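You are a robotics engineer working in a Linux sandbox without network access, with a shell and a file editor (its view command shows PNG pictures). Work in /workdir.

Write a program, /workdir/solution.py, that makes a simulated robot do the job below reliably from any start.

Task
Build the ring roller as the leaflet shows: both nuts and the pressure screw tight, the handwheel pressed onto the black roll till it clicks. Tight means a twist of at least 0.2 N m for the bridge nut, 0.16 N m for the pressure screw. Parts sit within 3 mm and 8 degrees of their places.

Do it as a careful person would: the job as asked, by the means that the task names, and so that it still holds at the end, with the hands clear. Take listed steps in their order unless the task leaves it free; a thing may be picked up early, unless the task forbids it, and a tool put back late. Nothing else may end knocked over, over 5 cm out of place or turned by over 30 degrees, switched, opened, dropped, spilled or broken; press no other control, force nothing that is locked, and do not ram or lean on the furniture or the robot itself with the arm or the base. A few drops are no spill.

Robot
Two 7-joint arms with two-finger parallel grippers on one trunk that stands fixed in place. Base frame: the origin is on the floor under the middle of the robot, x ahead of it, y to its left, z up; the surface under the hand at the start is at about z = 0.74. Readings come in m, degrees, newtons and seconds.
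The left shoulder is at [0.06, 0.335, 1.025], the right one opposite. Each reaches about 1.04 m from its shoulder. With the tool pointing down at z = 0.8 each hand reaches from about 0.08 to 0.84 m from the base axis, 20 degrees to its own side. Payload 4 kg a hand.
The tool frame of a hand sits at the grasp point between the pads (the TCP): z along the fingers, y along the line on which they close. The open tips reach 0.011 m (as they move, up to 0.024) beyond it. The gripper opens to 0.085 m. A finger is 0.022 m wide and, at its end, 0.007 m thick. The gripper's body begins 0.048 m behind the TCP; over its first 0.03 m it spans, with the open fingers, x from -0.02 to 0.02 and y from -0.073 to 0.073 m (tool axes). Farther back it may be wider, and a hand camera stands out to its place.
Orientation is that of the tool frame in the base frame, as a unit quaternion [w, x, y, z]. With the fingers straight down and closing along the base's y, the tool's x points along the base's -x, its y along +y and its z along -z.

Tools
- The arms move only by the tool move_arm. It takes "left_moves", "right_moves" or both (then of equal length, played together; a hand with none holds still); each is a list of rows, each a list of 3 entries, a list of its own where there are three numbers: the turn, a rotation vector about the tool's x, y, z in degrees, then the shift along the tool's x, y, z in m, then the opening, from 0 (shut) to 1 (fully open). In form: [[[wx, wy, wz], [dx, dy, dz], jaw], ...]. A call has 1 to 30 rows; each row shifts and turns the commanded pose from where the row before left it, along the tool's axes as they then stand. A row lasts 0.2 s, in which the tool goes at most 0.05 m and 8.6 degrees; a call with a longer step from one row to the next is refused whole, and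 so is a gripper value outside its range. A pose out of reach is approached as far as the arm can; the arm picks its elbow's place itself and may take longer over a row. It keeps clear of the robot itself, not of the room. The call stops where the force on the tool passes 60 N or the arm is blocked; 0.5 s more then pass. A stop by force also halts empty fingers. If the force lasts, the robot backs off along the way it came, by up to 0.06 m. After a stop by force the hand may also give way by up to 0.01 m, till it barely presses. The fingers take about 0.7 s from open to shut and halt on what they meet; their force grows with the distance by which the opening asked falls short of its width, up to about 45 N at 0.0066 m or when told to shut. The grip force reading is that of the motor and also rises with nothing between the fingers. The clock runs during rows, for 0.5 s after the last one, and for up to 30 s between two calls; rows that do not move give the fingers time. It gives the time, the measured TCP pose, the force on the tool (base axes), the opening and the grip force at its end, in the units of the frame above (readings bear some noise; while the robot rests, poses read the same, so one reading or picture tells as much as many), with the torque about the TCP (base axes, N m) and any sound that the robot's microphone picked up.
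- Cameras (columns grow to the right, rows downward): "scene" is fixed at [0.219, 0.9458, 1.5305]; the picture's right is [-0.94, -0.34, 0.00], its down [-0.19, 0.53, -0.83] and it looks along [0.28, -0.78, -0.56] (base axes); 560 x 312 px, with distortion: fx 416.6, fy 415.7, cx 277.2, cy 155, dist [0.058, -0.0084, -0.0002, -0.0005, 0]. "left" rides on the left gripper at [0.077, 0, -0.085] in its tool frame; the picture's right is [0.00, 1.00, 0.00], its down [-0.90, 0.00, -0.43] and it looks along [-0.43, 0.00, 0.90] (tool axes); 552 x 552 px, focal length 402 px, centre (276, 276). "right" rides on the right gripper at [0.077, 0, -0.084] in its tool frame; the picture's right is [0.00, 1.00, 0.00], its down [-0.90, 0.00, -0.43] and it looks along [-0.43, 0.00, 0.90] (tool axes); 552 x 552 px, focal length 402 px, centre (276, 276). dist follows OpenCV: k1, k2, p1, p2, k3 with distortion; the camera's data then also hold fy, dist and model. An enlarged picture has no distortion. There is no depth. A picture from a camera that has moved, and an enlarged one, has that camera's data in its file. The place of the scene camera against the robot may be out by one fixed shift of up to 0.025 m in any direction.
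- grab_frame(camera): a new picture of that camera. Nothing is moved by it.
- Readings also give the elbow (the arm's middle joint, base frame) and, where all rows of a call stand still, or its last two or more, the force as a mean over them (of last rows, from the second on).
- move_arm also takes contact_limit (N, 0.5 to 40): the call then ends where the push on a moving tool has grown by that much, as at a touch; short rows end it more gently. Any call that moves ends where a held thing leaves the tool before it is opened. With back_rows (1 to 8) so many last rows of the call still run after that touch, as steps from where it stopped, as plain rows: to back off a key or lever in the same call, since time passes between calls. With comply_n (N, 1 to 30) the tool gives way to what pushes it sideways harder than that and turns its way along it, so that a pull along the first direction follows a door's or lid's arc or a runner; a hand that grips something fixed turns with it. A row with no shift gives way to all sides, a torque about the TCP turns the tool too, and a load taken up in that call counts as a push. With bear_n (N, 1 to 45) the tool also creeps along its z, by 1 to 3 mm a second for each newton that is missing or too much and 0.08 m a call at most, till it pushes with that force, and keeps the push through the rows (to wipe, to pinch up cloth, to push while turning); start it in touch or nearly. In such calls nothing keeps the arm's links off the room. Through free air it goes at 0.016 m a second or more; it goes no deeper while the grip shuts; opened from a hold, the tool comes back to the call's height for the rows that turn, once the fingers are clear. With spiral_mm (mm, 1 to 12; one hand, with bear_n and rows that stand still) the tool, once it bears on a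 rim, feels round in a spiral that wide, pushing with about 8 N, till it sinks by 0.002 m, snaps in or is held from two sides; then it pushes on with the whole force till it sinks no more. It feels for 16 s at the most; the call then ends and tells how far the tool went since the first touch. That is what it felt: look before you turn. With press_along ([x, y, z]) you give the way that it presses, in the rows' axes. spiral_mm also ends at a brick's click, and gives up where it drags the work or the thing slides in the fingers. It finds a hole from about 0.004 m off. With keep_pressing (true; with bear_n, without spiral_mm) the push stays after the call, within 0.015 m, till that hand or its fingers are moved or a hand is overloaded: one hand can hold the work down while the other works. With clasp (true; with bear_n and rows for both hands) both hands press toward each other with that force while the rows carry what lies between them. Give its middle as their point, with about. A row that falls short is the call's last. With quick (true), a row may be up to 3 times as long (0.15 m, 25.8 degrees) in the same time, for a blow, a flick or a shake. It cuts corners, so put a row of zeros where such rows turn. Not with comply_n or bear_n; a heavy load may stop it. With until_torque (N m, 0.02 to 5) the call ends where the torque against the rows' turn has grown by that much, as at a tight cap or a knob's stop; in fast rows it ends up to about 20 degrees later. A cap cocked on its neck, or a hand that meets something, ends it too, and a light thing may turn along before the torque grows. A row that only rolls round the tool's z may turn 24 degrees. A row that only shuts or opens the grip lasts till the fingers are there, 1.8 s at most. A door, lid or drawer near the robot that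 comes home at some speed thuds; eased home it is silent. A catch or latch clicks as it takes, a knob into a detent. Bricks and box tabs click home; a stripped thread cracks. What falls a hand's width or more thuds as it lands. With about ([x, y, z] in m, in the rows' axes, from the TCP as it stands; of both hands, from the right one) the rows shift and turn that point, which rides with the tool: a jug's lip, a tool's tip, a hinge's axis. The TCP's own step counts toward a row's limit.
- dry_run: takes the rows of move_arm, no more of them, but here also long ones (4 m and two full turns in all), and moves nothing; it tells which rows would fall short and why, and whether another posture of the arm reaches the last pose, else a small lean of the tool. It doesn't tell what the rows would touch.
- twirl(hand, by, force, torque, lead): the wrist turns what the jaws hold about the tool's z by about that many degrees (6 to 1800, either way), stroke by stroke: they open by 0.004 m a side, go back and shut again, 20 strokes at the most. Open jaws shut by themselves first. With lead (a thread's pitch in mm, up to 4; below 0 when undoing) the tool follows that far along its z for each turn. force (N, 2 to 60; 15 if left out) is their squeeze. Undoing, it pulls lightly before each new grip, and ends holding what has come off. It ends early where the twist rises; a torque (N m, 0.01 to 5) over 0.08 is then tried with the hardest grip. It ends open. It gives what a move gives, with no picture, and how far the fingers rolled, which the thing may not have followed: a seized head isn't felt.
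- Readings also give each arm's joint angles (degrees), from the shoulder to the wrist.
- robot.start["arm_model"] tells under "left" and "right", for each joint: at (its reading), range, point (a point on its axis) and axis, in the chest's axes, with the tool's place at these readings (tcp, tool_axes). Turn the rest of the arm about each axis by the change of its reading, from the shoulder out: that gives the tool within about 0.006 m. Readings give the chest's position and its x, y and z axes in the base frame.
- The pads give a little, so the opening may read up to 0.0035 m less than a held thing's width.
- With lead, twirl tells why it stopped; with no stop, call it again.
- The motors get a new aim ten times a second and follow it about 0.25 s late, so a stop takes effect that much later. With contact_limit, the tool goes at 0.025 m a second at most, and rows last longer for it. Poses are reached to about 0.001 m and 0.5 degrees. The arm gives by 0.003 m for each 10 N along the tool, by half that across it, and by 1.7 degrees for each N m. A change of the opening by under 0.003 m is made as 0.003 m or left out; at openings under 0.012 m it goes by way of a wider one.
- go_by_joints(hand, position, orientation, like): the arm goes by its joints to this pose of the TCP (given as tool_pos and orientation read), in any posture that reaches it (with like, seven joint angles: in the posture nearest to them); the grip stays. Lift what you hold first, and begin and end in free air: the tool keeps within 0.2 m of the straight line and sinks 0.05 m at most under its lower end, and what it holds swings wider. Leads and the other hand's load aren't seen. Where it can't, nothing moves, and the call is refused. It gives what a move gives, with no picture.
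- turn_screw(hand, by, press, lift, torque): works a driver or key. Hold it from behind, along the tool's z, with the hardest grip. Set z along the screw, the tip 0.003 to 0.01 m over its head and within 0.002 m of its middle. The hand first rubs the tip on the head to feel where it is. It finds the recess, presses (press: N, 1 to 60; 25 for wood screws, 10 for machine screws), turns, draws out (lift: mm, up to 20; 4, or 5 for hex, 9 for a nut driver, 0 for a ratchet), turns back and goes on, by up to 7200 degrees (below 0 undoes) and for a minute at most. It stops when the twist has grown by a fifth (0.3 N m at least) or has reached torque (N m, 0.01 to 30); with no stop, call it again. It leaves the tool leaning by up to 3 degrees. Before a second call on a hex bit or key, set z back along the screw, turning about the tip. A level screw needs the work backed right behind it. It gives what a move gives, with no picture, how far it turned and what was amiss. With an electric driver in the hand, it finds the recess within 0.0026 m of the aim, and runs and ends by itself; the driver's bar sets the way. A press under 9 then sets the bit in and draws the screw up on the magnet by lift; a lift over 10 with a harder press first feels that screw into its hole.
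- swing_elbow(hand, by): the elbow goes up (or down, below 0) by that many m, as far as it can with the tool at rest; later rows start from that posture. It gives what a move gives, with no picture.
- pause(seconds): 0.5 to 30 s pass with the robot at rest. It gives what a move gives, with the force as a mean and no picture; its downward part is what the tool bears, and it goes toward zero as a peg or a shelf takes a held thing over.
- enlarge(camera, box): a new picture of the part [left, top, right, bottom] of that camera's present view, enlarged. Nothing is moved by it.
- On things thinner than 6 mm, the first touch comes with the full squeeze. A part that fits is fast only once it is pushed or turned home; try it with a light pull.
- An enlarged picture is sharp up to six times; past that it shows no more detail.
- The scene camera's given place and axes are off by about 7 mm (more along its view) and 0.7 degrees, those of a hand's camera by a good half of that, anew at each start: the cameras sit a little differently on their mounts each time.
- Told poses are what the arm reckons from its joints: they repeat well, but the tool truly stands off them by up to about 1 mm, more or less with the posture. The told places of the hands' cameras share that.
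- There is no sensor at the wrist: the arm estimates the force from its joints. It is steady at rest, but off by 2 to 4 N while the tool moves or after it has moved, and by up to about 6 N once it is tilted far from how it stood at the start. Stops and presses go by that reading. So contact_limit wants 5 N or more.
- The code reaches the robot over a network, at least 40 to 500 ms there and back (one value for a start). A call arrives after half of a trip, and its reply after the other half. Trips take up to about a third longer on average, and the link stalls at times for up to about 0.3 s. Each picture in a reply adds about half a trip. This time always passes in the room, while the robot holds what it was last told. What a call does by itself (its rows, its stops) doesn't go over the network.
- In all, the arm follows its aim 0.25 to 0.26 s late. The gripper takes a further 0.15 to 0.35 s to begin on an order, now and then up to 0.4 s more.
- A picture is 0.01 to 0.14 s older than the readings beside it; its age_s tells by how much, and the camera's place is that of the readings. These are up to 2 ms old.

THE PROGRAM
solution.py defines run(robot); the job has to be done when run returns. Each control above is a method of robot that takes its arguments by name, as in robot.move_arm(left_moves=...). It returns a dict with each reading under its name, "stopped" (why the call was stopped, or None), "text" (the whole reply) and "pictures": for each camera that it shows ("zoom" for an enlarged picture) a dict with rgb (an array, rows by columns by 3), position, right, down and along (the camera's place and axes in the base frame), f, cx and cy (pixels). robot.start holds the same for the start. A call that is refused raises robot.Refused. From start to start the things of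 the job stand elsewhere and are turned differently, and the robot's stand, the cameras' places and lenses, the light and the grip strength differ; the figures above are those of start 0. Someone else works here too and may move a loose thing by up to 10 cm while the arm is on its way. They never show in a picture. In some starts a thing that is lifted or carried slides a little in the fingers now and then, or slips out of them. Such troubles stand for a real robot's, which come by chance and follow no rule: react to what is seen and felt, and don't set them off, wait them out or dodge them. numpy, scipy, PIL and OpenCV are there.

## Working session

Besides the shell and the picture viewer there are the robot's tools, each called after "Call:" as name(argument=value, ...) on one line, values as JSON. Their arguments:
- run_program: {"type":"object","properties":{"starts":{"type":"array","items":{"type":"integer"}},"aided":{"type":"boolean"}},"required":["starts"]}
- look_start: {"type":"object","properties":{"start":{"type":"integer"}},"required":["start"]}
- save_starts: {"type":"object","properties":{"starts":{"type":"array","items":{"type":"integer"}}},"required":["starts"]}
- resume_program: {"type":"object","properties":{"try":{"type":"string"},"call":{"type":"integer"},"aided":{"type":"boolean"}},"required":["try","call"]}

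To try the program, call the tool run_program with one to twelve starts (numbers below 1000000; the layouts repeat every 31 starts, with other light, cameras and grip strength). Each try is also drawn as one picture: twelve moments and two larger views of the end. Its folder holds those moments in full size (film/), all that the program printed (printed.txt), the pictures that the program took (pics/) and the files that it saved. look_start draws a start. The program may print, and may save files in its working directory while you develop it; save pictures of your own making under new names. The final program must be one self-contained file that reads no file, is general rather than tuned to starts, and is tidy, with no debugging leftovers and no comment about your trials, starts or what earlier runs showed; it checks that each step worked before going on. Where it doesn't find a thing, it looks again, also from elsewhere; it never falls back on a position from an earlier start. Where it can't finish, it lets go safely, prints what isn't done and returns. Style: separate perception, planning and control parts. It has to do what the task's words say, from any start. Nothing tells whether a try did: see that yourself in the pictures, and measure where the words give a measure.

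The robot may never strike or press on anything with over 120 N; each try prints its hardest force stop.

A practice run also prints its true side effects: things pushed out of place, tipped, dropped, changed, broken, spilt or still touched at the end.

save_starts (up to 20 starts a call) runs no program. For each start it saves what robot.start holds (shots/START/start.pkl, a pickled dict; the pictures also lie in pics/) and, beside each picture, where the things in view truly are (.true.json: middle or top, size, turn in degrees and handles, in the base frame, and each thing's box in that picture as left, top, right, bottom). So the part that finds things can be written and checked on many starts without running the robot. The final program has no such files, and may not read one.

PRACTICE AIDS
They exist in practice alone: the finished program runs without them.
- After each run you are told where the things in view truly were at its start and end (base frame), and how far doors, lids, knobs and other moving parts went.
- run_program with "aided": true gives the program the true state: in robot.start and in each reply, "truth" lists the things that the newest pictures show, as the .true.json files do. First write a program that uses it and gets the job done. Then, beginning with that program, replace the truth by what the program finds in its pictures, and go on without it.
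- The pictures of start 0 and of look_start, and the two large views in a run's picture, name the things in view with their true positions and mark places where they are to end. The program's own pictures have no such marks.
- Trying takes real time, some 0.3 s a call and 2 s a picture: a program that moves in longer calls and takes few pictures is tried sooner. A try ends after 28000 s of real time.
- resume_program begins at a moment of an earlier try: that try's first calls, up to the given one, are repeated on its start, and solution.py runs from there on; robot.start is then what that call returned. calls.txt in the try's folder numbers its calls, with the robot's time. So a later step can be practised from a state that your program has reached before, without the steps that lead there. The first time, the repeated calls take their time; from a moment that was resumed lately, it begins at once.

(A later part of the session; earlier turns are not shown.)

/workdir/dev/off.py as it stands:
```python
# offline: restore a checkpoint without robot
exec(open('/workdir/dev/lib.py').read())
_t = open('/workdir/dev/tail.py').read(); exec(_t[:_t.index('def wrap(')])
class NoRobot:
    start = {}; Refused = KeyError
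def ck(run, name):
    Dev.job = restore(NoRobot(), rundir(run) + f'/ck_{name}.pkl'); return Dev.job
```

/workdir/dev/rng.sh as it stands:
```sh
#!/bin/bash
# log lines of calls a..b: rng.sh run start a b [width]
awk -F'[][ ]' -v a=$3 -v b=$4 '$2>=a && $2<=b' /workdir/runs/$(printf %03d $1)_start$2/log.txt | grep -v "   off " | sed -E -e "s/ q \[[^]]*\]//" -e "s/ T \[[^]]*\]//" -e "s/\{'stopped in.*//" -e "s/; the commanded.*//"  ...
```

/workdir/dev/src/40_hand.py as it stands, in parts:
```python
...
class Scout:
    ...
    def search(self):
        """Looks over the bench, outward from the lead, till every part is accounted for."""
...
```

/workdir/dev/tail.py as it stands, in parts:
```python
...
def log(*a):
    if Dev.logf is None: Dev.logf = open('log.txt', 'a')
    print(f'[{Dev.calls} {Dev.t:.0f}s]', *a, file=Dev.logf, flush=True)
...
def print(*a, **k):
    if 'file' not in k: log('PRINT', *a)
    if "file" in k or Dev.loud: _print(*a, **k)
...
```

```bash
cd /workdir; grep -E "^\[(210|211|212|214) " runs/017_start28/log.txt | grep -o "q \[[^]]*\]"; grep -h "twirl" runs/017_start*/log.txt | sed -E -e "s/\{'by.*25\}//" -e 's/ F \[[^]]*\] T \[[^]]*\]//' -e 's/ +/ /g' | cut -c1-190; dev/rng.sh 17 18 296 360 260
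```

```text
q [-43  36 -13  84   9  61  52]
q [  -4   44   57   87  -39   70 -168]
q [   0   81  117   87  -83  117 -175]
q [   0   81  117   87  -83  117 -175]
[266 681s] twirl l 0 p [0.552, 0.4718, 0.9027] w 0.0412 q [-42 44 -47 84 34 67 173] {'fingers rolled': 980.0, 'strokes': 6}
[412 935s] twirl l 0 p [0.606, 0.3918, 0.9024] w 0.0408 q [-30 47 -46 76 33 70 167] {'fingers rolled': 970.0, 'strokes': 6}
[236 595s] twirl l 0 p [0.7071, 0.0095, 0.9032] w 0.0408 q [ 25 70 -10 13 8 94 149] {'fingers rolled': 930.0, 'strokes': 6}
[242 676s] twirl l 0 p [0.7078, 0.0094, 0.8946] w 0.0404 q [ 23 69 -21 18 20 91 157] {'fingers rolled': 940.0, 'strokes': 6}
[248 719s] twirl l 0 p [0.708, 0.0095, 0.8961] w 0.0416 q [ 21 72 -46 15 43 94 10] the twist at the wrist rose to the torque asked for {'fingers rolled': 310.0, 'strokes': 4}
[267 824s] twirl r 0 p [0.6507, -0.0321, 0.9004] w 0.0408 q [ 36 57 29 44 -25 83 -160] {'fingers rolled': 950.0, 'strokes': 6}
[278 907s] twirl r 0 p [0.6504, -0.0328, 0.8974] w 0.0412 q [ 37 58 32 44 -28 83 -168] {'fingers rolled': 960.0, 'strokes': 6}
[289 954s] twirl r 0 p [0.6504, -0.0322, 0.8966] w 0.0412 q [ 32 57 17 43 -14 82 -18] the twist at the wrist rose to the torque asked for {'fingers rolled': 243.0, 'strokes': 4}
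[318 1089s] twirl r 0 p [0.6786, -0.0121, 0.9234] w 0.0504 q [ 30 65 16 20 -14 95 -158] {'fingers rolled': 940.0, 'strokes': 6}
[242 568s] twirl r 0 p [0.7319, -0.0203, 0.9042] w 0.0408 q [ 25 71 7 10 -7 93 -149] {'fingers rolled': 930.0, 'strokes': 6}
[248 648s] twirl r 0 p [0.7317, -0.0201, 0.9006] w 0.0408 q [ 30 68 32 20 -29 88 -155] {'fingers rolled': 940.0, 'strokes': 6}
[254 691s] twirl r 0 p [0.7318, -0.0193, 0.8978] w 0.0416 q [ 32 70 52 18 -48 92 -3] the twist at the wrist rose to the torque asked for {'fingers rolled': 285.0, 'strokes': 4}
[274 800s] twirl r 0 p [0.6742, -0.0591, 0.9009] w 0.0412 q [ 31 60 27 37 -24 87 -162] {'fingers rolled': 950.0, 'strokes': 6}
[284 881s] twirl r 0 p [0.674, -0.0589, 0.8983] w 0.0408 q [ 33 60 32 40 -27 85 -160] {'fingers rolled': 950.0, 'strokes': 6}
[295 929s] twirl r 0 p [0.6741, -0.0588, 0.8967] w 0.0412 q [ 28 58 15 40 -12 82 29] the twist at the wrist rose to the torque asked for {'fingers rolled': 269.0, 'strokes': 4}
[314 1031s] twirl r 0 p [0.7046, -0.0383, 0.9244] w 0.0508 q [ 26 67 12 14 -11 97 -159] {'fingers rolled': 940.0, 'strokes': 6}
[320 1111s] twirl r 0 p [0.7037, -0.0394, 0.9221] w 0.0508 q [ 27 66 18 17 -16 96 -158] {'fingers rolled': 940.0, 'strokes': 6}
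[326 1154s] twirl r 0 p [0.7039, -0.0388, 0.9189] w 0.0504 q [ 30 67 40 18 -37 97 36] the twist at the wrist rose to the torque asked for {'fingers rolled': 258.0, 'strokes': 4}
[224 606s] twirl r 0 p [0.5357, -0.512, 0.9021] w 0.0408 q [ 10 43 56 88 -38 69 -169] {'fingers rolled': 980.0, 'strokes': 6}
[261 646s] twirl l 0 p [0.5245, -0.1153, 0.8998] w 0.0412 q [ 31 58 -38 48 32 82 155] {'fingers rolled': 950.0, 'strokes': 6}
[272 729s] twirl l 0 p [0.5243, -0.1154, 0.8979] w 0.0409 q [ 30 58 -40 49 34 82 165] {'fingers rolled': 960.0, 'strokes': 6}
[283 775s] twirl l 0 p [0.5246, -0.1155, 0.8969] w 0.0409 q [ 35 56 -26 49 22 79 17] the twist at the wrist rose to the torque asked for {'fingers rolled': 253.0, 'strokes': 4}
[301 879s] twirl r 0 p [0.4603, -0.1492, 0.9018] w 0.0412 q [ 64 38 62 102 -37 64 -176] {'fingers rolled': 990.0, 'strokes': 6}
[308 960s] twirl r 0 p [0.461, -0.1495, 0.8986] w 0.0412 q [ 62 37 60 102 -36 63 -175] {'fingers rolled': 990.0, 'strokes': 6}
[315 993s] twirl r 0 p [0.4602, -0.149, 0.8968] w 0.0409 q [ 56 33 48 102 -29 58 -57] the twist at the wrist rose to the torque asked for {'fingers rolled': 187.0, 'strokes': 3}
[333 1092s] twirl r 0 p [0.492, -0.132, 0.9229] w 0.0504 q [ 62 42 65 93 -39 72 -175] {'fingers rolled': 990.0, 'strokes': 6}
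[211 535s] twirl r 0 p [0.4815, -0.6234, 0.9011] w 0.0412 q [ -4 44 57 87 -39 70 -168] {'fingers rolled': 980.0, 'strokes': 6}
[226 659s] twirl r 0 p [0.5223, -0.1361, 0.9037] w 0.0413 q [ 49 38 45 90 -30 64 -174] {'fingers rolled': 980.0, 'strokes': 6}
[214 598s] twirl r 0 p [0.7113, -0.164, 0.9022] w 0.0413 q [ 21 60 25 37 -22 87 -162] {'fingers rolled': 950.0, 'strokes': 6}
[225 683s] twirl r 0 p [0.711, -0.1636, 0.8986] w 0.0408 q [ 23 59 30 40 -25 85 -160] {'fingers rolled': 950.0, 'strokes': 6}
[236 733s] twirl r 0 p [0.7114, -0.1636, 0.8972] w 0.0413 q [ 18 59 12 37 -10 84 27] the twist at the wrist rose to the torque asked for {'fingers rolled': 269.0, 'strokes': 4}
[257 848s] twirl r 0 p [0.6512, -0.2047, 0.9006] w 0.0408 q [ 29 50 39 63 -30 76 -162] {'fingers rolled': 960.0, 'strokes': 6}
[296 931s] move_arm r 5 p [0.6743, -0.0598, 0.9331] F [-0.6, -0.9, -0.6] w 0.0412 
[297 931s] locate_host v297 0.88 frame d [ 0.04 1.03 -0. ] [ 0.01 0.01 -0.02] (0.2s)
[297 931s] locate_seated v297 bridge nut 0.71 short 1.3 (0.2s)
[297 931s] CHECKPOINT front nut calls 297 real 2345
[297 931s] fill front nut True (606.1s)
[297 931s] LEG pressure screw right cost 10.5 w 34 from [ 315.21 -113.42 0.7 ] z[ 0.01 -0.97 0.26] x[-0. -0.26 -0.97] to pressure screw tilts 18 60
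[298 936s] move_arm r 13 p [0.5246, -0.3704, 0.8467] F [0.1, -1.3, -0.8] w 0.05 
[299 936s] recognise v299 0.48 pressure screw [ 317.83 -112.4 3.35] z[ 0.08 -0.96 0.27] x[ 0.05 -0.27 -0.96] | truth pressure screw d[-1.08 0.42 -0.93] tilt 74/75 (0.6s)
[299 936s] locate v299 0.48 pressure screw moved [ 1.06 -2.6 2.66] 3.9d | truth pressure screw d[-1.08 0.42 -0.93] tilt 74/75 (0.6s)
[299 936s] PRINT pressure screw: the pressure screw lies differently
[299 936s] LEG pressure screw right cost 9.8 w 34 from [ 317.83 -112.4 3.35] z[ 0.08 -0.96 0.27] x[ 0. -0.27 -0.96] to pressure screw tilts 17 60
[300 939s] move_arm r 2 p [0.5271, -0.378, 0.848] F [-1.4, 0.0, -0.8] w 0.05 
[301 939s] recognise v301 0.50 pressure screw [ 317.95 -112.74 4.33] z[ 0.08 -0.96 0.26] x[-0. -0.26 -0.97] | truth pressure screw d[-1.53 0.35 -0.3 ] tilt 75/75 (0.6s)
[301 939s] locate v301 0.49 pressure screw moved [-0.28 -0.03 0.98] 0.7d | truth pressure screw d[-1.45 0.3 -0.3 ] tilt 75/75 (0.7s)
[302 944s] move_arm r 8 {'contact_limit': 9} p [0.5427, -0.3657, 0.7807] F [-1.2, -0.1, 0.0] w 0.05 
[303 945s] move_arm r 1 p [0.5427, -0.3657, 0.781] F [-1.1, -0.4, 0.1] w 0.0336 
[304 946s] move_arm r 2 p [0.5421, -0.3651, 0.8058] F [0.2, -1.1, -2.5] w 0.0336 
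[305 952s] move_arm r 24 p [0.6949, -0.0291, 0.9419] F [-2.1, -1.7, -1.5] w 0.0336 
[306 952s] locate_in_hand v306 0.75 tool-d [0.71 0.32 0.58] [-0.12 -0.39 0.2 ] (0.7s)
[306 952s] locate_host v306 0.72 bridge plate d [ 0.79 -0.02 -0.01] [ 0.01 -0.15 0.02] (0.1s)
[307 954s] move_arm r 1 p [0.6949, -0.0288, 0.9335] F [-3.3, -0.3, -0.7] w 0.0336 
[308 956s] move_arm r 13 {'contact_limit': 7} p [0.6962, -0.03, 0.9192] F [-2.4, -1.4, 0.4] w 0.0336 stopped in row 9 (right hand): the force on the tool changed by as much as was asked
[308 956s] insert short 8.8 (20.7s)
[309 958s] move_arm r 3 p [0.6955, -0.0293, 0.9573] F [-3.0, -1.0, -1.1] w 0.0504 
[310 960s] move_arm r 11 p [0.7031, -0.0397, 0.962] F [-1.0, -0.7, -0.3] w 0.0504 
[311 960s] locate_host v311 0.89 bridge plate d [-0.19 -0.78 1.2 ] [-0.01 0.03 -0.03] (0.1s)
[311 960s] locate_seated v311 pressure screw 0.71 short 7.6 (0.3s)
[312 962s] move_arm r 2 p [0.7032, -0.0394, 0.9575] F [-0.1, -0.4, 0.6] w 0.0504 
[313 964s] move_arm r 6 {'contact_limit': 9} p [0.7038, -0.0387, 0.9276] F [-0.6, -0.4, -0.6] w 0.0504 
[314 1031s] twirl r 0 {'by': 1260, 'force': 20, 'torque': 0.28, 'lead': 1.25} p [0.7046, -0.0383, 0.9244] F [-0.9, -0.7, 0.2] w 0.0508 {'fingers rolled': 940.0, 'strokes': 6}
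[315 1033s] move_arm r 18 p [0.7038, -0.0383, 0.93] F [0.5, -0.6, -1.1] w 0.0508 {'right hand out of reach, approached as far as the arm can': 'row 4 (row 4: joint 7 at its end (1 is at the shoulder); short by 0.002 m and 6.0 degrees)'}
[316 1033s] locate_host v316 0.89 bridge plate d [ 0.43 -0.99 0.92] [-0.04 -0.05 -0.04] (0.1s)
[316 1033s] locate_seated v316 pressure screw 0.70 short 4.5 (0.3s)
[317 1040s] move_arm r 30 p [0.7008, -0.0387, 0.9517] F [-0.6, -1.9, -0.8] w 0.0508 
[318 1042s] move_arm r 4 p [0.7039, -0.0394, 0.9545] F [0.9, -0.6, -1.0] w 0.0508 
[319 1043s] move_arm r 7 {'contact_limit': 9} p [0.7036, -0.0381, 0.9247] F [-0.6, -0.9, -0.4] w 0.0508 
[320 1111s] twirl r 0 {'by': 1260, 'force': 20, 'torque': 0.28, 'lead': 1.25} p [0.7037, -0.0394, 0.9221] F [0.1, -1.3, -1.1] w 0.0508 {'fingers rolled': 940.0, 'strokes': 6}
[321 1113s] move_arm r 18 p [0.7032, -0.0392, 0.9287] F [-0.6, -1.7, -0.7] w 0.0508 {'right hand out of reach, approached as far as the arm can': 'row 4 (row 4: joint 7 at its end (1 is at the shoulder); short by 0.002 m and 7.0 degrees)'}
[322 1113s] locate_host v322 0.88 bridge plate d [-0.17 -0.56 0.99] [-0.01 -0.04 0.01] (0.1s)
[322 1113s] locate_seated v322 pressure screw 0.71 short 0.2 (0.3s)
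[323 1120s] move_arm r 30 p [0.6991, -0.0404, 0.9463] F [-0.1, -1.9, -1.2] w 0.0508 
[324 1122s] move_arm r 4 p [0.7034, -0.0396, 0.9501] F [-0.1, 0.1, -0.9] w 0.0508 
[325 1124s] move_arm r 7 {'contact_limit': 9} p [0.7032, -0.0387, 0.9194] F [-0.1, -0.5, -1.1] w 0.0508 
[326 1154s] twirl r 0 {'by': 1260, 'force': 20, 'torque': 0.28, 'lead': 1.25} p [0.7039, -0.0388, 0.9189] F [-0.1, -0.5, -0.1] w 0.0504 the twist at the wrist rose to the torque asked for {'fingers rolled': 258.0, 'strokes': 4}
[327 1156s] move_arm r 4 p [0.7032, -0.0389, 0.9546] F [1.1, -0.9, -0.5] w 0.0504 
[328 1156s] locate_host v328 0.88 bridge plate d [ 0.06 -1.21 1.55] [-0.01 0.03 -0.05] (0.1s)
[328 1156s] locate_seated v328 pressure screw 0.67 short -0.1 (0.2s)
[328 1156s] CHECKPOINT pressure screw calls 328 real 2876
[328 1156s] fill pressure screw True (531.4s)
[328 1156s] LEG handwheel right cost 4.4 w 58 from [ 369.96 -104.42 28.64] z[-0. 1. -0.] x[-0. -0. -1.] to handwheel tilts 22 20
[329 1161s] move_arm r 14 p [0.5814, -0.4235, 0.8573] F [-0.7, 0.2, -1.1] w 0.0744 
[330 1161s] locate v330 0.78 handwheel moved [ 0.69 -0.42 -0. ] 0.1d | truth handwheel d[-1.42 0.75 -0.37] tilt 90/90 (0.1s)
[331 1165s] move_arm r 8 {'contact_limit': 9} p [0.6052, -0.4131, 0.7926] F [-1.0, -1.2, -0.5] w 0.0744 
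[332 1167s] move_arm r 1 p [0.6052, -0.413, 0.7929] F [-0.4, -1.3, -0.4] w 0.0576 
[333 1168s] move_arm r 2 p [0.6046, -0.4131, 0.8178] F [-0.6, -0.9, -2.6] w 0.0576 
[334 1169s] swing_elbow r 0 {'by': 0.25} p [0.605, -0.4134, 0.8179] F [0.6, 0.3, -1.3] w 0.0576 {'right hand out of reach, approached as far as the arm can': 'row 1'}
[335 1172s] move_arm r 14 p [0.5987, -0.04, 0.8328] F [-0.7, -0.3, 0.2] w 0.0576 
[336 1172s] locate_in_hand v336 0.85 tool-d [-0.25 0.29 -0.23] [ 0.11 -0.6 -0.29] (0.6s)
[336 1172s] locate_host v336 0.96 frame d [-0. -0.95 -0.01] [-0.01 0. -0.07] (0.2s)
[337 1174s] move_arm r 1 p [0.6072, -0.0394, 0.8314] F [-1.7, -0.5, -1.1] w 0.0576 
[338 1177s] move_arm r 12 {'contact_limit': 7} p [0.6292, -0.0389, 0.8309] F [-5.2, -0.7, 0.8] w 0.0576 
[338 1177s] insert short 1.4 (21.3s)
[339 1181s] move_arm r 23 {'contact_limit': 16} p [0.6293, -0.0388, 0.8309] F [-3.0, -0.9, 1.0] w 0.0576 stopped in row 17 (right hand): the force on the tool changed by as much as was asked
[340 1186s] move_arm r 23 {'contact_limit': 20} p [0.6295, -0.0389, 0.8309] F [-2.5, -1.3, -1.1] w 0.0576 stopped in row 20 (right hand): the force on the tool changed by as much as was asked
[341 1191s] move_arm r 23 {'contact_limit': 24} p [0.6296, -0.0393, 0.831] F [-3.1, -0.5, -1.4] w 0.0576 stopped in row 22 (right hand): the force on the tool changed by as much as was asked
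[342 1196s] move_arm r 23 {'contact_limit': 28} p [0.63, -0.0385, 0.8309] F [-11.1, -1.8, 1.8] w 0.0576 
[343 1201s] move_arm r 23 {'contact_limit': 33} p [0.6307, -0.0383, 0.8308] F [-20.1, -3.2, 4.4] w 0.0576 
[344 1206s] move_arm r 23 {'contact_limit': 40} p [0.6313, -0.0383, 0.8305] F [-27.7, -4.2, 7.7] w 0.0576 
[344 1206s] PRINT handwheel: the handwheel does not click
[345 1209s] move_arm r 4 p [0.6441, -0.0393, 0.8706] F [0.0, -0.2, -1.2] w 0.0752 
[345 1209s] LEG handwheel left cost 0.9 w 58 from [ -0.98 -73.21 66.31] z[ 0. 1. -0.03] x[ 0.17 -0.03 -0.98] to handwheel tilts 20 20
[346 1211s] swing_elbow r 0 {'by': 0.25} p [0.644, -0.039, 0.8703] F [-0.2, -0.6, -0.4] w 0.0752 {'right hand out of reach, approached as far as the arm can': 'row 1'}
[347 1216s] move_arm r 16 p [0.4, -0.453, 1.0503] F [-0.8, -1.2, -0.8] w 0.0752 
[348 1220s] move_arm l 19 p [0.6068, -0.04, 0.891] F [0.4, -0.9, -0.2] w 0.074 
[349 1220s] locate v349 0.73 handwheel moved [ 0.52 0.2 -0.81] 2.4d | truth handwheel d[ 0.7 -0.61 -1.32] tilt 89/91 (0.1s)
[350 1224s] move_arm l 9 {'contact_limit': 9} p [0.6318, -0.0389, 0.8246] F [0.0, -0.5, -0.2] w 0.074 
[351 1226s] move_arm l 1 p [0.6315, -0.0389, 0.8245] F [0.0, -0.3, -0.6] w 0.0576 
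[352 1230s] move_arm l 23 {'contact_limit': 16} p [0.632, -0.0392, 0.8248] F [-1.3, -0.5, -0.6] w 0.0576 stopped in row 19 (left hand): the force on the tool changed by as much as was asked
[353 1235s] move_arm l 23 {'contact_limit': 20} p [0.6321, -0.0395, 0.8247] F [-3.1, -1.1, 0.0] w 0.0576 stopped in row 22 (left hand): the force on the tool changed by as much as was asked
[354 1240s] move_arm l 23 {'contact_limit': 24} p [0.6325, -0.0398, 0.8246] F [-10.2, 0.7, 2.6] w 0.0576 
[355 1245s] move_arm l 23 {'contact_limit': 28} p [0.6342, -0.0402, 0.8247] F [-17.9, 2.2, 3.7] w 0.0576 {'heard': 'snap'}
[356 1248s] move_arm l 3 p [0.642, -0.039, 0.8607] F [1.0, -0.1, -2.0] w 0.0748 
[357 1248s] locate_host v357 0.77 frame d [-0.51 3.07 -0.18] [ 0.03 0. -0.05] (0.2s)
[357 1248s] locate_seated v357 handwheel 0.71 short -0.1 (0.3s)
[357 1248s] CHECKPOINT handwheel calls 357 real 3175
[357 1248s] fill handwheel True (298.9s)
[358 1253s] move_arm l 21 p [0.3704, 0.5088, 1.0504] F [1.4, -0.9, 0.5] w 0.0748 
[358 1253s] PRINT The ring roller is built.
[358 1253s] END real 3180
```

```bash
cd /workdir && f() { dev/rng.sh 17 $1 $2 $3 175; echo; }; f 6 162 171; f 16 86 94; f 18 57 70; f 20 79 87; f 24 210 218
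```

```text
[162 361s] move_arm r 10 p [0.5923, -0.172, 0.8625] F [1.1, 1.4, -0.8] w 0.0852 
[163 361s] locate_host v163 0.81 frame d [-0.25 -0.1 0.58] [-0.01 0.17 0.03] (0.3s)
[163 361s] locate_seated v163 idler roll 0.65 short 1.5 (0.6s)
[163 361s] CHECKPOINT right idler calls 163 real 939
[163 361s] fill right idler True (65.8s)
[163 361s] LEG bearing block left cost 14.0 w 19 from [-290.14 124.78 0. ] z[ 0. -0. 1.] x[-0.66 -0.76 0. ] to back middle block tilts 40 40
[164 366s] move_arm l 15 p [0.7593, 0.1706, 0.8324] F [0.1, -2.1, 0.8] w 0.0499 
[165 366s] locate v165 0.84 bearing block moved [-1.72 0.08 0. ] 0.0d | truth bearing block d[-0.37 2.43 0.08] tilt 0/0 (0.1s)
[166 370s] move_arm l 7 {'contact_limit': 9} p [0.7904, 0.1458, 0.7753] F [0.4, -1.7, 0.0] w 0.0352 
[167 371s] move_arm l 2 p [0.7577, 0.1738, 0.8313] F [0.6, -0.4, 0.5] w 0.0352 
[168 373s] swing_elbow l 0 {'by': 0.25} p [0.7581, 0.173, 0.8315] F [0.4, -1.5, 0.3] w 0.0352 {'left hand out of reach, approached as far as the arm can': 'row 1'}
[169 375s] move_arm l 5 p [0.7373, 0.1723, 0.8936] F [1.0, -1.2, 0.2] w 0.0852 
[170 375s] PRINT back middle block: the fingers did not shut on the bearing block as planned
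[170 375s] LEG bearing block left cost 14.1 w 19 from [-228.92 85.72 0. ] z[-0. -0. 1.] x[-1. -0. -0.] to back middle block tilts 40 40
[171 380s] move_arm l 10 p [0.7644, 0.1316, 0.8305] F [0.6, 0.8, -0.4] w 0.0504 

[86 180s] move_arm r 8 p [0.6042, 0.1324, 0.8438] F [1.6, -0.4, -1.5] w 0.0504 
[87 180s] locate v87 0.91 bearing block moved [ 0.23 -0.7 -0. ] 0.2d | truth bearing block d[0.27 0.52 0.05] tilt 0/0 (0.1s)
[88 184s] move_arm r 7 {'contact_limit': 9} p [0.6184, 0.1514, 0.7777] F [0.5, -1.6, 0.6] w 0.0265 
[89 186s] move_arm r 1 p [0.6184, 0.151, 0.7774] F [0.2, -1.7, 0.6] w 0.0 
[90 187s] move_arm r 1 p [0.6184, 0.1511, 0.7774] F [0.1, -1.6, 0.6] w 0.026 
[91 188s] move_arm r 2 p [0.6035, 0.1328, 0.8429] F [-0.4, -1.8, -0.6] w 0.026 
[92 190s] move_arm r 3 p [0.5848, 0.0907, 0.8938] F [0.2, -0.2, 0.7] w 0.0853 
[94 190s] recognise v94 0.79 bearing block [-299.8 -49.08 0. ] z[-0. -0. 1.] x[-0.83 0.56 -0. ] | truth bearing block d[0.65 0.54 0.05] tilt 0/0 (0.6s)
[94 190s] PRINT back right block: the fingers did not shut on the bearing block as planned
[94 190s] LEG bearing block right cost 5.7 w 19 from [-120.62 -30.16 0. ] z[-0. -0. 1.] x[-0.23 -0.97 -0. ] to back right block tilts 0 0

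[57 111s] move_arm l 14 p [0.6548, 0.142, 0.8451] F [1.3, -1.3, 1.9] w 0.0504 
[58 111s] locate v58 0.91 bearing block moved [ 0.4 -1.38 0. ] 0.1d | truth bearing block d[ 0.85 0.54 -0.02] tilt 0/0 (0.1s)
[59 115s] move_arm l 9 {'contact_limit': 9} p [0.6635, 0.1185, 0.7791] F [-0.4, -0.5, 0.9] w 0.0352 
[60 116s] move_arm l 1 p [0.6638, 0.1182, 0.7793] F [0.0, 0.8, 1.4] w 0.0 
[61 118s] move_arm l 1 p [0.6638, 0.1182, 0.7793] F [-0.2, 0.6, 1.4] w 0.0348 
[62 118s] move_arm l 2 p [0.6546, 0.1421, 0.8459] F [0.3, -1.7, -0.9] w 0.0348 
[63 120s] move_arm l 3 p [0.6292, 0.1753, 0.8941] F [1.3, -1.5, 0.0] w 0.0852 
[65 120s] recognise v65 0.87 bearing block [-199.96 -4.56 0. ] z[0. 0. 1.] x[-0.92 -0.39 0. ] | truth bearing block d[ 1.19 0.19 -0.01] tilt 0/0 (0.4s)
[65 120s] PRINT back left block: the fingers did not shut on the bearing block as planned
[65 120s] LEG bearing block left cost 7.0 w 19 from [-199.96 -4.56 0. ] z[0. 0. 1.] x[-0.92 -0.39 0. ] to back left block tilts 20 20
[66 123s] move_arm l 3 p [0.6844, 0.1907, 0.8457] F [1.2, -1.2, 0.1] w 0.0504 
[67 123s] locate v67 0.90 bearing block moved [ 0.34 -0.76 -0. ] 0.0d | truth bearing block d[ 1.52 -0.57 -0.01] tilt 0/0 (0.2s)
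[68 127s] move_arm l 8 {'contact_limit': 9} p [0.6934, 0.1675, 0.781] F [-0.7, -0.7, -0.1] w 0.0352 
[69 129s] move_arm l 1 p [0.6939, 0.1676, 0.781] F [0.3, -0.8, -0.4] w 0.0188 
[70 130s] move_arm l 2 p [0.6941, 0.1674, 0.806] F [-0.8, -2.3, 0.7] w 0.0 stopped in row 2 (left hand): the held thing left the tool
[70 130s] PRINT back left block: the bearing block slipped out of the fingers

[79 180s] move_arm r 17 p [0.7113, -0.297, 0.8461] F [0.0, -0.2, 0.4] w 0.0505 
[80 180s] locate v80 0.90 bearing block moved [ 0.69 0.31 -0. ] 0.1d | truth bearing block d[-0.9 0.07 0.1 ] tilt 0/0 (0.1s)
[81 184s] move_arm r 8 {'contact_limit': 9} p [0.7128, -0.2968, 0.7769] F [0.2, 0.0, 1.5] w 0.0351 
[82 185s] move_arm r 1 p [0.7127, -0.2968, 0.777] F [0.1, 0.1, 1.4] w 0.0 
[83 187s] move_arm r 1 p [0.7127, -0.2968, 0.777] F [0.2, 0.1, 1.4] w 0.0348 
[84 188s] move_arm r 2 p [0.7113, -0.2967, 0.8468] F [0.9, -0.3, 0.8] w 0.0348 
[85 191s] move_arm r 5 p [0.6745, -0.2311, 0.8931] F [1.4, -0.1, 1.2] w 0.0853 
[87 191s] recognise v87 0.81 bearing block [-304.62 52.92 0. ] z[0. 0. 1.] x[-0.43 -0.9 0. ] | truth bearing block d[-0.9 -0.62 0.1 ] tilt 0/0 (0.5s)
[87 191s] PRINT back right block: the fingers did not shut on the bearing block as planned
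[87 191s] LEG bearing block right cost 3.2 w 19 from [-228.28 33.72 0. ] z[0. 0. 1.] x[-0.95 0.31 0. ] to back right block tilts 0 0

[210 423s] move_arm r 12 p [0.5954, -0.0078, 0.8461] F [-1.0, 0.6, -3.0] w 0.05 
[211 423s] locate v211 0.90 bearing block moved [-0.45 -0.25 -0. ] 0.1d | truth bearing block d[-0.37 -0.2 0.13] tilt 0/0 (0.1s)
[212 427s] move_arm r 8 {'contact_limit': 9} p [0.595, -0.0076, 0.7763] F [0.3, 0.9, -0.1] w 0.0352 
[213 428s] move_arm r 1 p [0.595, -0.0076, 0.7765] F [0.2, 0.8, 0.0] w 0.0 
[214 429s] move_arm r 1 p [0.595, -0.0076, 0.7765] F [0.2, 0.9, 0.0] w 0.0348 
[215 430s] move_arm r 2 p [0.5953, -0.0091, 0.8472] F [-1.2, -0.5, 0.0] w 0.0348 
[216 432s] move_arm r 4 p [0.5303, 0.0299, 0.8948] F [1.1, 0.0, -2.2] w 0.0852 
[218 432s] recognise v218 0.88 bearing block [-172.08 -68.15 0. ] z[-0. 0. 1.] x[-0.22 -0.98 0. ] | truth bearing block d[ 0.11 -0.84 0.12] tilt 0/0 (0.4s)
[218 432s] PRINT back left block: the fingers did not shut on the bearing block as planned
[218 432s] LEG bearing block right cost 24.2 w 19 from [-172.08 -68.15 0. ] z[-0. 0. 1.] x[-0.22 -0.98 0. ] to back left block tilts 0 0
```

```bash
cd /workdir && grep -E "^\[(164|166|167|173|174|175) " runs/017_start6/log.txt | sed -E 's/ +/ /g' | cut -c1-220; f() { dev/rng.sh 17 $1 $2 $3 175 | grep -E "LEG|move_arm|PRINT"; echo; }; f 16 105 112; f 18 100 107; f 24 294 301; f 27 158 165;  cat > dev/offs.py <<'E'
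import re,glob,sys,numpy as np
R=[]
for f in glob.glob(f'/workdir/runs/{int(sys.argv[1]):03d}_start*/log.txt'):
    last=''
    for l in open(f):
        m=re.search(r' off \[(.*)\] ([\d.]+)d',l)
        if m and 'stopped' not in last and 'reach' not in last:
            q=np.array(re.search(r' q \[(.*?)\]',last)[1].split(),float)
            R.append((q[3],np.linalg.norm(np.array(m[1].split(),float)),float(m[2])))
        if 'move_arm' in l: last=l
R=np.array(R)
for a,b in ((0,12),(12,16),(16,20),(20,25),(25,35),(35,60),(60,150)):
    s=R[(R[:,0]>=a)&(R[:,0]<b)]
    if len(s): print(a,b,len(s),np.percentile(s[:,1],[50,90,100]).round(1),np.percentile(s[:,2],[50,90,100]).round(2))
E
python3 dev/offs.py 17
```

```text
[164 366s] move_arm l 15 p [0.7593, 0.1706, 0.8324] F [0.1, -2.1, 0.8] T [0.09, -0.01, -0.16] w 0.0499 q [-12 55 -28 83 -15 15 56] 
[166 370s] move_arm l 7 {'contact_limit': 9} p [0.7904, 0.1458, 0.7753] F [0.4, -1.7, 0.0] T [0.09, 0.16, 0.05] w 0.0352 q [ -7 63 -25 75 -14 13 55] 
[166 370s] off [-2.12 -0.37 -2.13] 0.53d
[167 371s] move_arm l 2 p [0.7577, 0.1738, 0.8313] F [0.6, -0.4, 0.5] T [0.06, 0.05, -0.13] w 0.0352 q [-13 55 -28 84 -14 15 56] 
[167 371s] off [-0.76 -0.76 0.25] 0.23d
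[173 384s] move_arm l 7 {'contact_limit': 9} p [0.7648, 0.0882, 0.7783] F [1.4, -0.1, -1.2] T [-0.36, 0.07, -0.2] w 0.0352 q [ 3 77 -2 33 -40 72 100] 
[173 384s] off [-0.5 0.03 0.87] 0.31d
[174 385s] move_arm l 1 p [0.7647, 0.0882, 0.7782] F [1.4, -0.1, -1.1] T [-0.34, 0.07, -0.22] w 0.0187 q [ 3 77 -2 33 -40 72 100] 
[175 386s] move_arm l 2 p [0.7645, 0.0887, 0.8031] F [0.2, 0.7, -0.4] T [-0.31, 0.02, -0.13] w 0.0187 q [ 3 75 -2 33 -39 74 99] 
[175 386s] off [-0.5 -0.2 -0.1] 0.00d
[105 215s] LEG bearing block left cost 5.0 w 19 from [-297.05 -0.19 0. ] z[ 0. -0. 1.] x[0.19 0.98 0. ] to front left block tilts 10 10
[106 221s] move_arm l 14 p [0.6611, 0.2088, 0.8475] F [-0.1, -0.4, -2.5] w 0.0504 
[108 226s] move_arm l 8 {'contact_limit': 9} p [0.6492, 0.2081, 0.778] F [0.2, 0.2, -2.0] w 0.0351 
[109 228s] move_arm l 1 p [0.6491, 0.2081, 0.7778] F [0.4, 0.1, -1.9] w 0.0188 
[110 229s] move_arm l 2 p [0.6494, 0.2087, 0.8032] F [0.0, 0.7, -3.4] w 0.0188 
[111 233s] move_arm r 18 p [0.3724, -0.511, 1.0507] F [1.2, -0.4, 0.3] w 0.0351 
[112 235s] move_arm l 18 p [0.6517, 0.1659, 0.8355] F [0.2, 0.6, -2.2] w 0.0 stopped in row 5 (left hand): the held thing left the tool
[112 235s] PRINT front left block: the bearing block slipped out of the fingers

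[100 187s] LEG bearing block left cost 4.5 w 19 from [-376.51 -144.89 0. ] z[ 0. -0. 1.] x[-0.13 0.99 0. ] to front left block tilts 10 10
[101 192s] move_arm l 10 p [0.5696, 0.3388, 0.8482] F [-2.3, -1.2, 1.7] w 0.0504 
[103 196s] move_arm l 8 {'contact_limit': 9} p [0.5589, 0.3357, 0.779] F [-0.5, -0.5, 0.6] w 0.0352 
[104 198s] move_arm l 1 p [0.5584, 0.3353, 0.7788] F [-1.2, -1.3, 2.3] w 0.0188 
[105 199s] move_arm l 2 p [0.5578, 0.3353, 0.804] F [0.7, -1.5, 1.5] w 0.0188 
[106 204s] move_arm r 18 p [0.3982, -0.4527, 1.0503] F [-0.6, -0.2, -0.6] w 0.0364 
[107 205s] move_arm l 16 p [0.5911, 0.2934, 0.8338] F [0.6, -0.7, 0.8] w 0.0 stopped in row 4 (left hand): the held thing left the tool
[107 205s] PRINT front left block: the bearing block slipped out of the fingers

[294 609s] move_arm r 11 p [0.6426, -0.2463, 0.8711] F [-0.3, -2.0, -0.8] w 0.0852 
[295 609s] LEG bearing block left cost 23.6 w 30 from [-294.61 125.66 0. ] z[ 0. -0. 1.] x[-0.99 0.1 0. ] to [-150. -10.62 0. ] z[-0. 0. 1.] x[-0.71 0.71 0. ] tilts 30 30
[296 616s] move_arm l 21 p [0.8296, 0.1395, 0.8358] F [1.6, 0.6, -0.1] w 0.0503 
[298 621s] move_arm l 8 {'contact_limit': 9} p [0.8631, 0.1306, 0.7756] F [1.1, 1.2, -0.8] w 0.0372 
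[299 623s] move_arm l 1 p [0.8632, 0.1306, 0.7761] F [0.1, 1.3, 1.4] w 0.0299 
[300 625s] move_arm l 2 p [0.8633, 0.1307, 0.8003] F [1.0, 0.6, -1.9] w 0.0299 
[301 626s] move_arm l 10 p [0.8112, 0.0803, 0.8237] F [2.0, -0.6, -1.7] w 0.0 stopped in row 5 (left hand): the held thing left the tool
[301 626s] PRINT back middle block: the bearing block slipped out of the fingers

[159 362s] move_arm r 19 p [0.3746, -0.5099, 1.0519] F [-0.8, 1.6, -0.5] w 0.0383 
[160 366s] move_arm l 17 p [0.4844, 0.0089, 0.8477] F [0.5, 0.4, 0.5] w 0.0504 
[162 371s] move_arm l 9 {'contact_limit': 9} p [0.4936, 0.0148, 0.778] F [-0.4, -0.8, -0.3] w 0.0353 
[163 372s] move_arm l 1 p [0.4936, 0.0148, 0.7779] F [-0.5, -0.9, -0.4] w 0.0187 
[164 373s] move_arm l 2 p [0.4936, 0.0149, 0.8031] F [-0.5, 0.7, -0.4] w 0.0187 
[165 376s] move_arm l 22 p [0.5144, -0.0766, 0.9079] F [-0.4, 0.3, -1.2] w 0.0 stopped in row 13 (left hand): the held thing left the tool
[165 376s] PRINT back middle block: the bearing block slipped out of the fingers

12 16 9 [1.2 3.2 5.3] [0.28 0.4  0.68]
16 20 15 [0.7 1.1 2.1] [0.24 0.43 0.53]
20 25 1 [0.5 0.5 0.5] [0.49 0.49 0.49]
25 35 42 [1.  1.7 4.6] [0.19 0.36 0.54]
35 60 299 [1.  1.7 9.7] [0.21 0.39 1.21]
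60 150 479 [ 0.9  1.6 12.8] [0.21 0.36 1.73]
```

```bash
cd /workdir && cp -r dev/src dev/src_017 && cat dev/ed.py && grep -n "STAND" dev/*.py dev/src/*.py | cut -c1-160; cat dev/fake.py
```

```text
def sub(f, a, b):
    f = '/workdir/dev/' + (f if f.endswith('.py') else {'0':'src/00_head','1':'src/10_models','2':'src/20_see','25':'src/25_find','3':'src/30_plan','4':'src/40_hand','5':'src/50_job'}[f] + '.py')
    s = open(f).read(); assert s.count(a) == 1, (f, a[:60], s.count(a)); open(f, 'w').write(s.replace(a, b))
def span(f, a, b, new):
    "replaces from the start of a up to (not including) b; b None = end"
    f = '/workdir/dev/' + (f if f.endswith('.py') else {'0':'src/00_head','1':'src/10_models','2':'src/20_see','25':'src/25_find','3':'src/30_plan','4':'src/40_hand','5':'src/50_job'}[f] + '.py')
    s = open(f).read(); assert s.count(a) == 1, (f, a[:60], s.count(a)); i = s.index(a); j = len(s) if b is None else s.index(b, i + 1)
    open(f, 'w').write(s[:i] + new + s[j:])
dev/e1.py:57:    if kind is SCREW and bench.host(IN_STAND) is not None:
dev/e1.py:58:        goals.append(Goal(bench.host(IN_STAND) @ IN_STAND.place, IN_STAND))
dev/e1.py:264:sub('tail.py', 'LEAFLET_STEPS + [IN_STAND]', 'LEAFLET_STEPS'); sub('views.py', 'LEAFLET_STEPS + [IN_STAND]', 'LEAFLET_STEPS')
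dev/fake.py:13:               Part(WHEEL, F @ at(370, -105, 29) @ TO_BACK), Part(STAND, F @ at(194, -97, 0))]
dev/src/10_models.py:107:STAND = Kind("screw stand", Shape([box((-22, 22), (-22, 22), (0, 26))], rims=[((0, 0), 5.5, 26)],
dev/src/10_models.py:109:LOOSE_KINDS = (BLOCK, NUT, YOKE, PLATE, WHEEL, IDLER, DRIVE, SCREW, STAND)
# kinematic dry run of the whole job with perfect perception: fake.py layout...
exec(open('/workdir/dev/off.py').read())
NAMES = {'bearing block': BLOCK, 'idler roll': IDLER, 'drive roll': DRIVE, 'pressure yoke': YOKE, 'bridge plate': PLATE, 'bridge nut': NUT, 'pressure screw': SCREW}
def layout(s, rng, shuffle):
    real = sorted(glob.glob(f'/workdir/runs/*_start{s}/ck_survey.pkl'))
    if real: return bench_from(pickle.load(open(real[-1], 'rb'))['bench'])
    F = true_frame(s % 31); b = Bench(F); b.leaflet = F @ shift(0, .2, TABLE_LEVEL); things = {}
    for f in glob.glob(f'/workdir/shots/{s % 31}/**/*.true.json', recursive=True):
        T = json.load(open(f)); T = T['things'] if isinstance(T, dict) else T
        for t in T:
            if t['name'] in NAMES: things[(t['name'], *t['centre'])] = t
    b.parts = [Part(IDLER, F @ at(195, 59, 24) @ TO_FRONT), Part(IDLER, F @ at(275, 59, 24) @ TO_FRONT), Part(DRIVE, F @ at(355, 59, 24) @ TO_FRONT),
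               Part(WHEEL, F @ at(370, -105, 29) @ TO_BACK), Part(STAND, F @ at(194, -97, 0))]
    for t in things.values():
        k = NAMES[t['name']]
        if k in (IDLER, DRIVE) or shuffle: continue
        rest = min(k.rests, key=lambda r: abs(angle_between(r[:3, 2], Z) - t['tilt']) + 100 * abs(np.ptp(apply(r, k.shape.corners)[:, 2]) - np.ptp(t['foot_top_z'])))
        p = rested(k.shape, turn(Z, t['yaw']) @ rest, np.r_[t['centre'][:2], .74])
        if BOARD.gap(apply(inverse(F) @ p, k.shape.corners) * (1, 1, 0) - .005 * Z).min() < 0: p = moved(p, .01 * Z)
        b.parts.append(Part(k, p))
    for k in b.missing():
        while 1:
            p = apply(F, (rng.uniform(.1, .45) if k is SCREW else rng.uniform(-.42, .05), rng.uniform(-.15, .1), 0))
            if all(np.linalg.norm((apply(o.pose, o.kind.shape.middle) - p)[:2]) > o.kind.shape.radius + k.shape.radius + .015 for o in b.parts) and (np.abs(apply(inverse(F), p)[:2]) > np.array([.11, .075]) + k.shape.radius).any(): break
        b.parts.append(Part(k, rested(k.shape, turn(Z, rng.uniform(0, 360)) @ (k.rests[0] if rng.random() > .15 * shuffle else k.rests[rng.integers(len(k.rests))]), p)))
    return b
class Fake:
    Refused = KeyError
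    def __init__(s, start): s.start = start; s.t = 0; s.w = 0
    def reply(s, h, stopped=None, **more):
        T = h.cmd; q = Rotation.from_matrix(T[:3, :3]).as_quat()
        return {h.side + '_tool_pos': T[:3, 3], h.side + '_orientation': np.roll(q, 1), h.side + '_width': h.w, h.side + '_joint angles': np.degrees(h.q), 'stopped': stopped, **more}
    def move_arm(s, **k):
        h = s.hands['right_moves' in k]; stopped = None
        for w, d, jaw in k[h.side + '_moves']:
            assert np.linalg.norm(w) < 8.6 and np.linalg.norm(d) < .05, (w, d)
            T = h.cmd @ pose_of(rotation_of(np.radians(w)), d); tr = h.arm.track(h.q, [T]); s.t += .2
            if not tr: stopped = 'blocked'; s.out.append('BLOCKED'); break
            h.cmd, h.q, h.w = T, tr[0], jaw * .085 if jaw else s.w
        s.t += 1
        return s.reply(h, stopped, **({'heard': 'snap'} if k.get('contact_limit', 0) > 15 else {}))
    def swing_elbow(s, hand, by):
        h = s.hands[hand == 'right']; q = h.arm.posture(h.cmd); tr = h.arm.track(q, [h.cmd])
        if tr and np.abs(q - h.q).max() < 2: h.q = tr[0]
        return s.reply(h)
    def twirl(s, hand, **k): return s.reply(s.hands[hand == 'right'], 'rose to the torque')
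Hand.view = lambda *a: 1
locate = lambda v, b, p: (1, p.pose); locate_in_hand = lambda v, p, t: (1, p.pose); locate_host = lambda v, b, s: b.host(s); locate_seated = lambda *a: (1, 0)
Scout.search = Scout.look_at = Scout.lose = lambda *a: None
def ready(s):
    for h in s.hands: h.calibrated = True
    return s.hands
Scout.get_ready = ready
_take = Fitter.take
def take(s, hand, part, leg):
    R.w = leg.width; R.out.append(f'{part.kind.name.split()[-1][:2]}{hand.side[0].upper()}{leg.cost:.0f}' + ('' if leg.goal.seat else '>')); _take(s, hand, part, leg)
Fitter.take = take
_print = print
def print(*a): R.out.append('[' + str(a[0]).split(': ')[1][4:] + ']')
def one(s):
    global R, J
    R = Fake(pickle.load(open(f'/workdir/shots/{s % 31}/start.pkl', 'rb'))); R.out = []; rd = dict(R.start)
    R.hands = [Hand(R, side, rd) for side in ('left', 'right')]
    for h in R.hands: h.cmd, h.q, h.w = h.pose, h.joints, .085
    J = Dev.job = Fitter(Scout(Mover(R.hands, layout(s, np.random.default_rng(s), s > 30)))); t = time.time()
    ok = all(J.fill(seat) for seat in LEAFLET_STEPS); J.finish()
    _print(s, 'OK' if ok else 'FAIL', f'{R.t:.0f}s cpu {time.time() - t:.0f}', ' '.join(R.out), flush=True)
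if __name__ == '__main__':
    for s in sys.argv[1:]: one(int(s))
```

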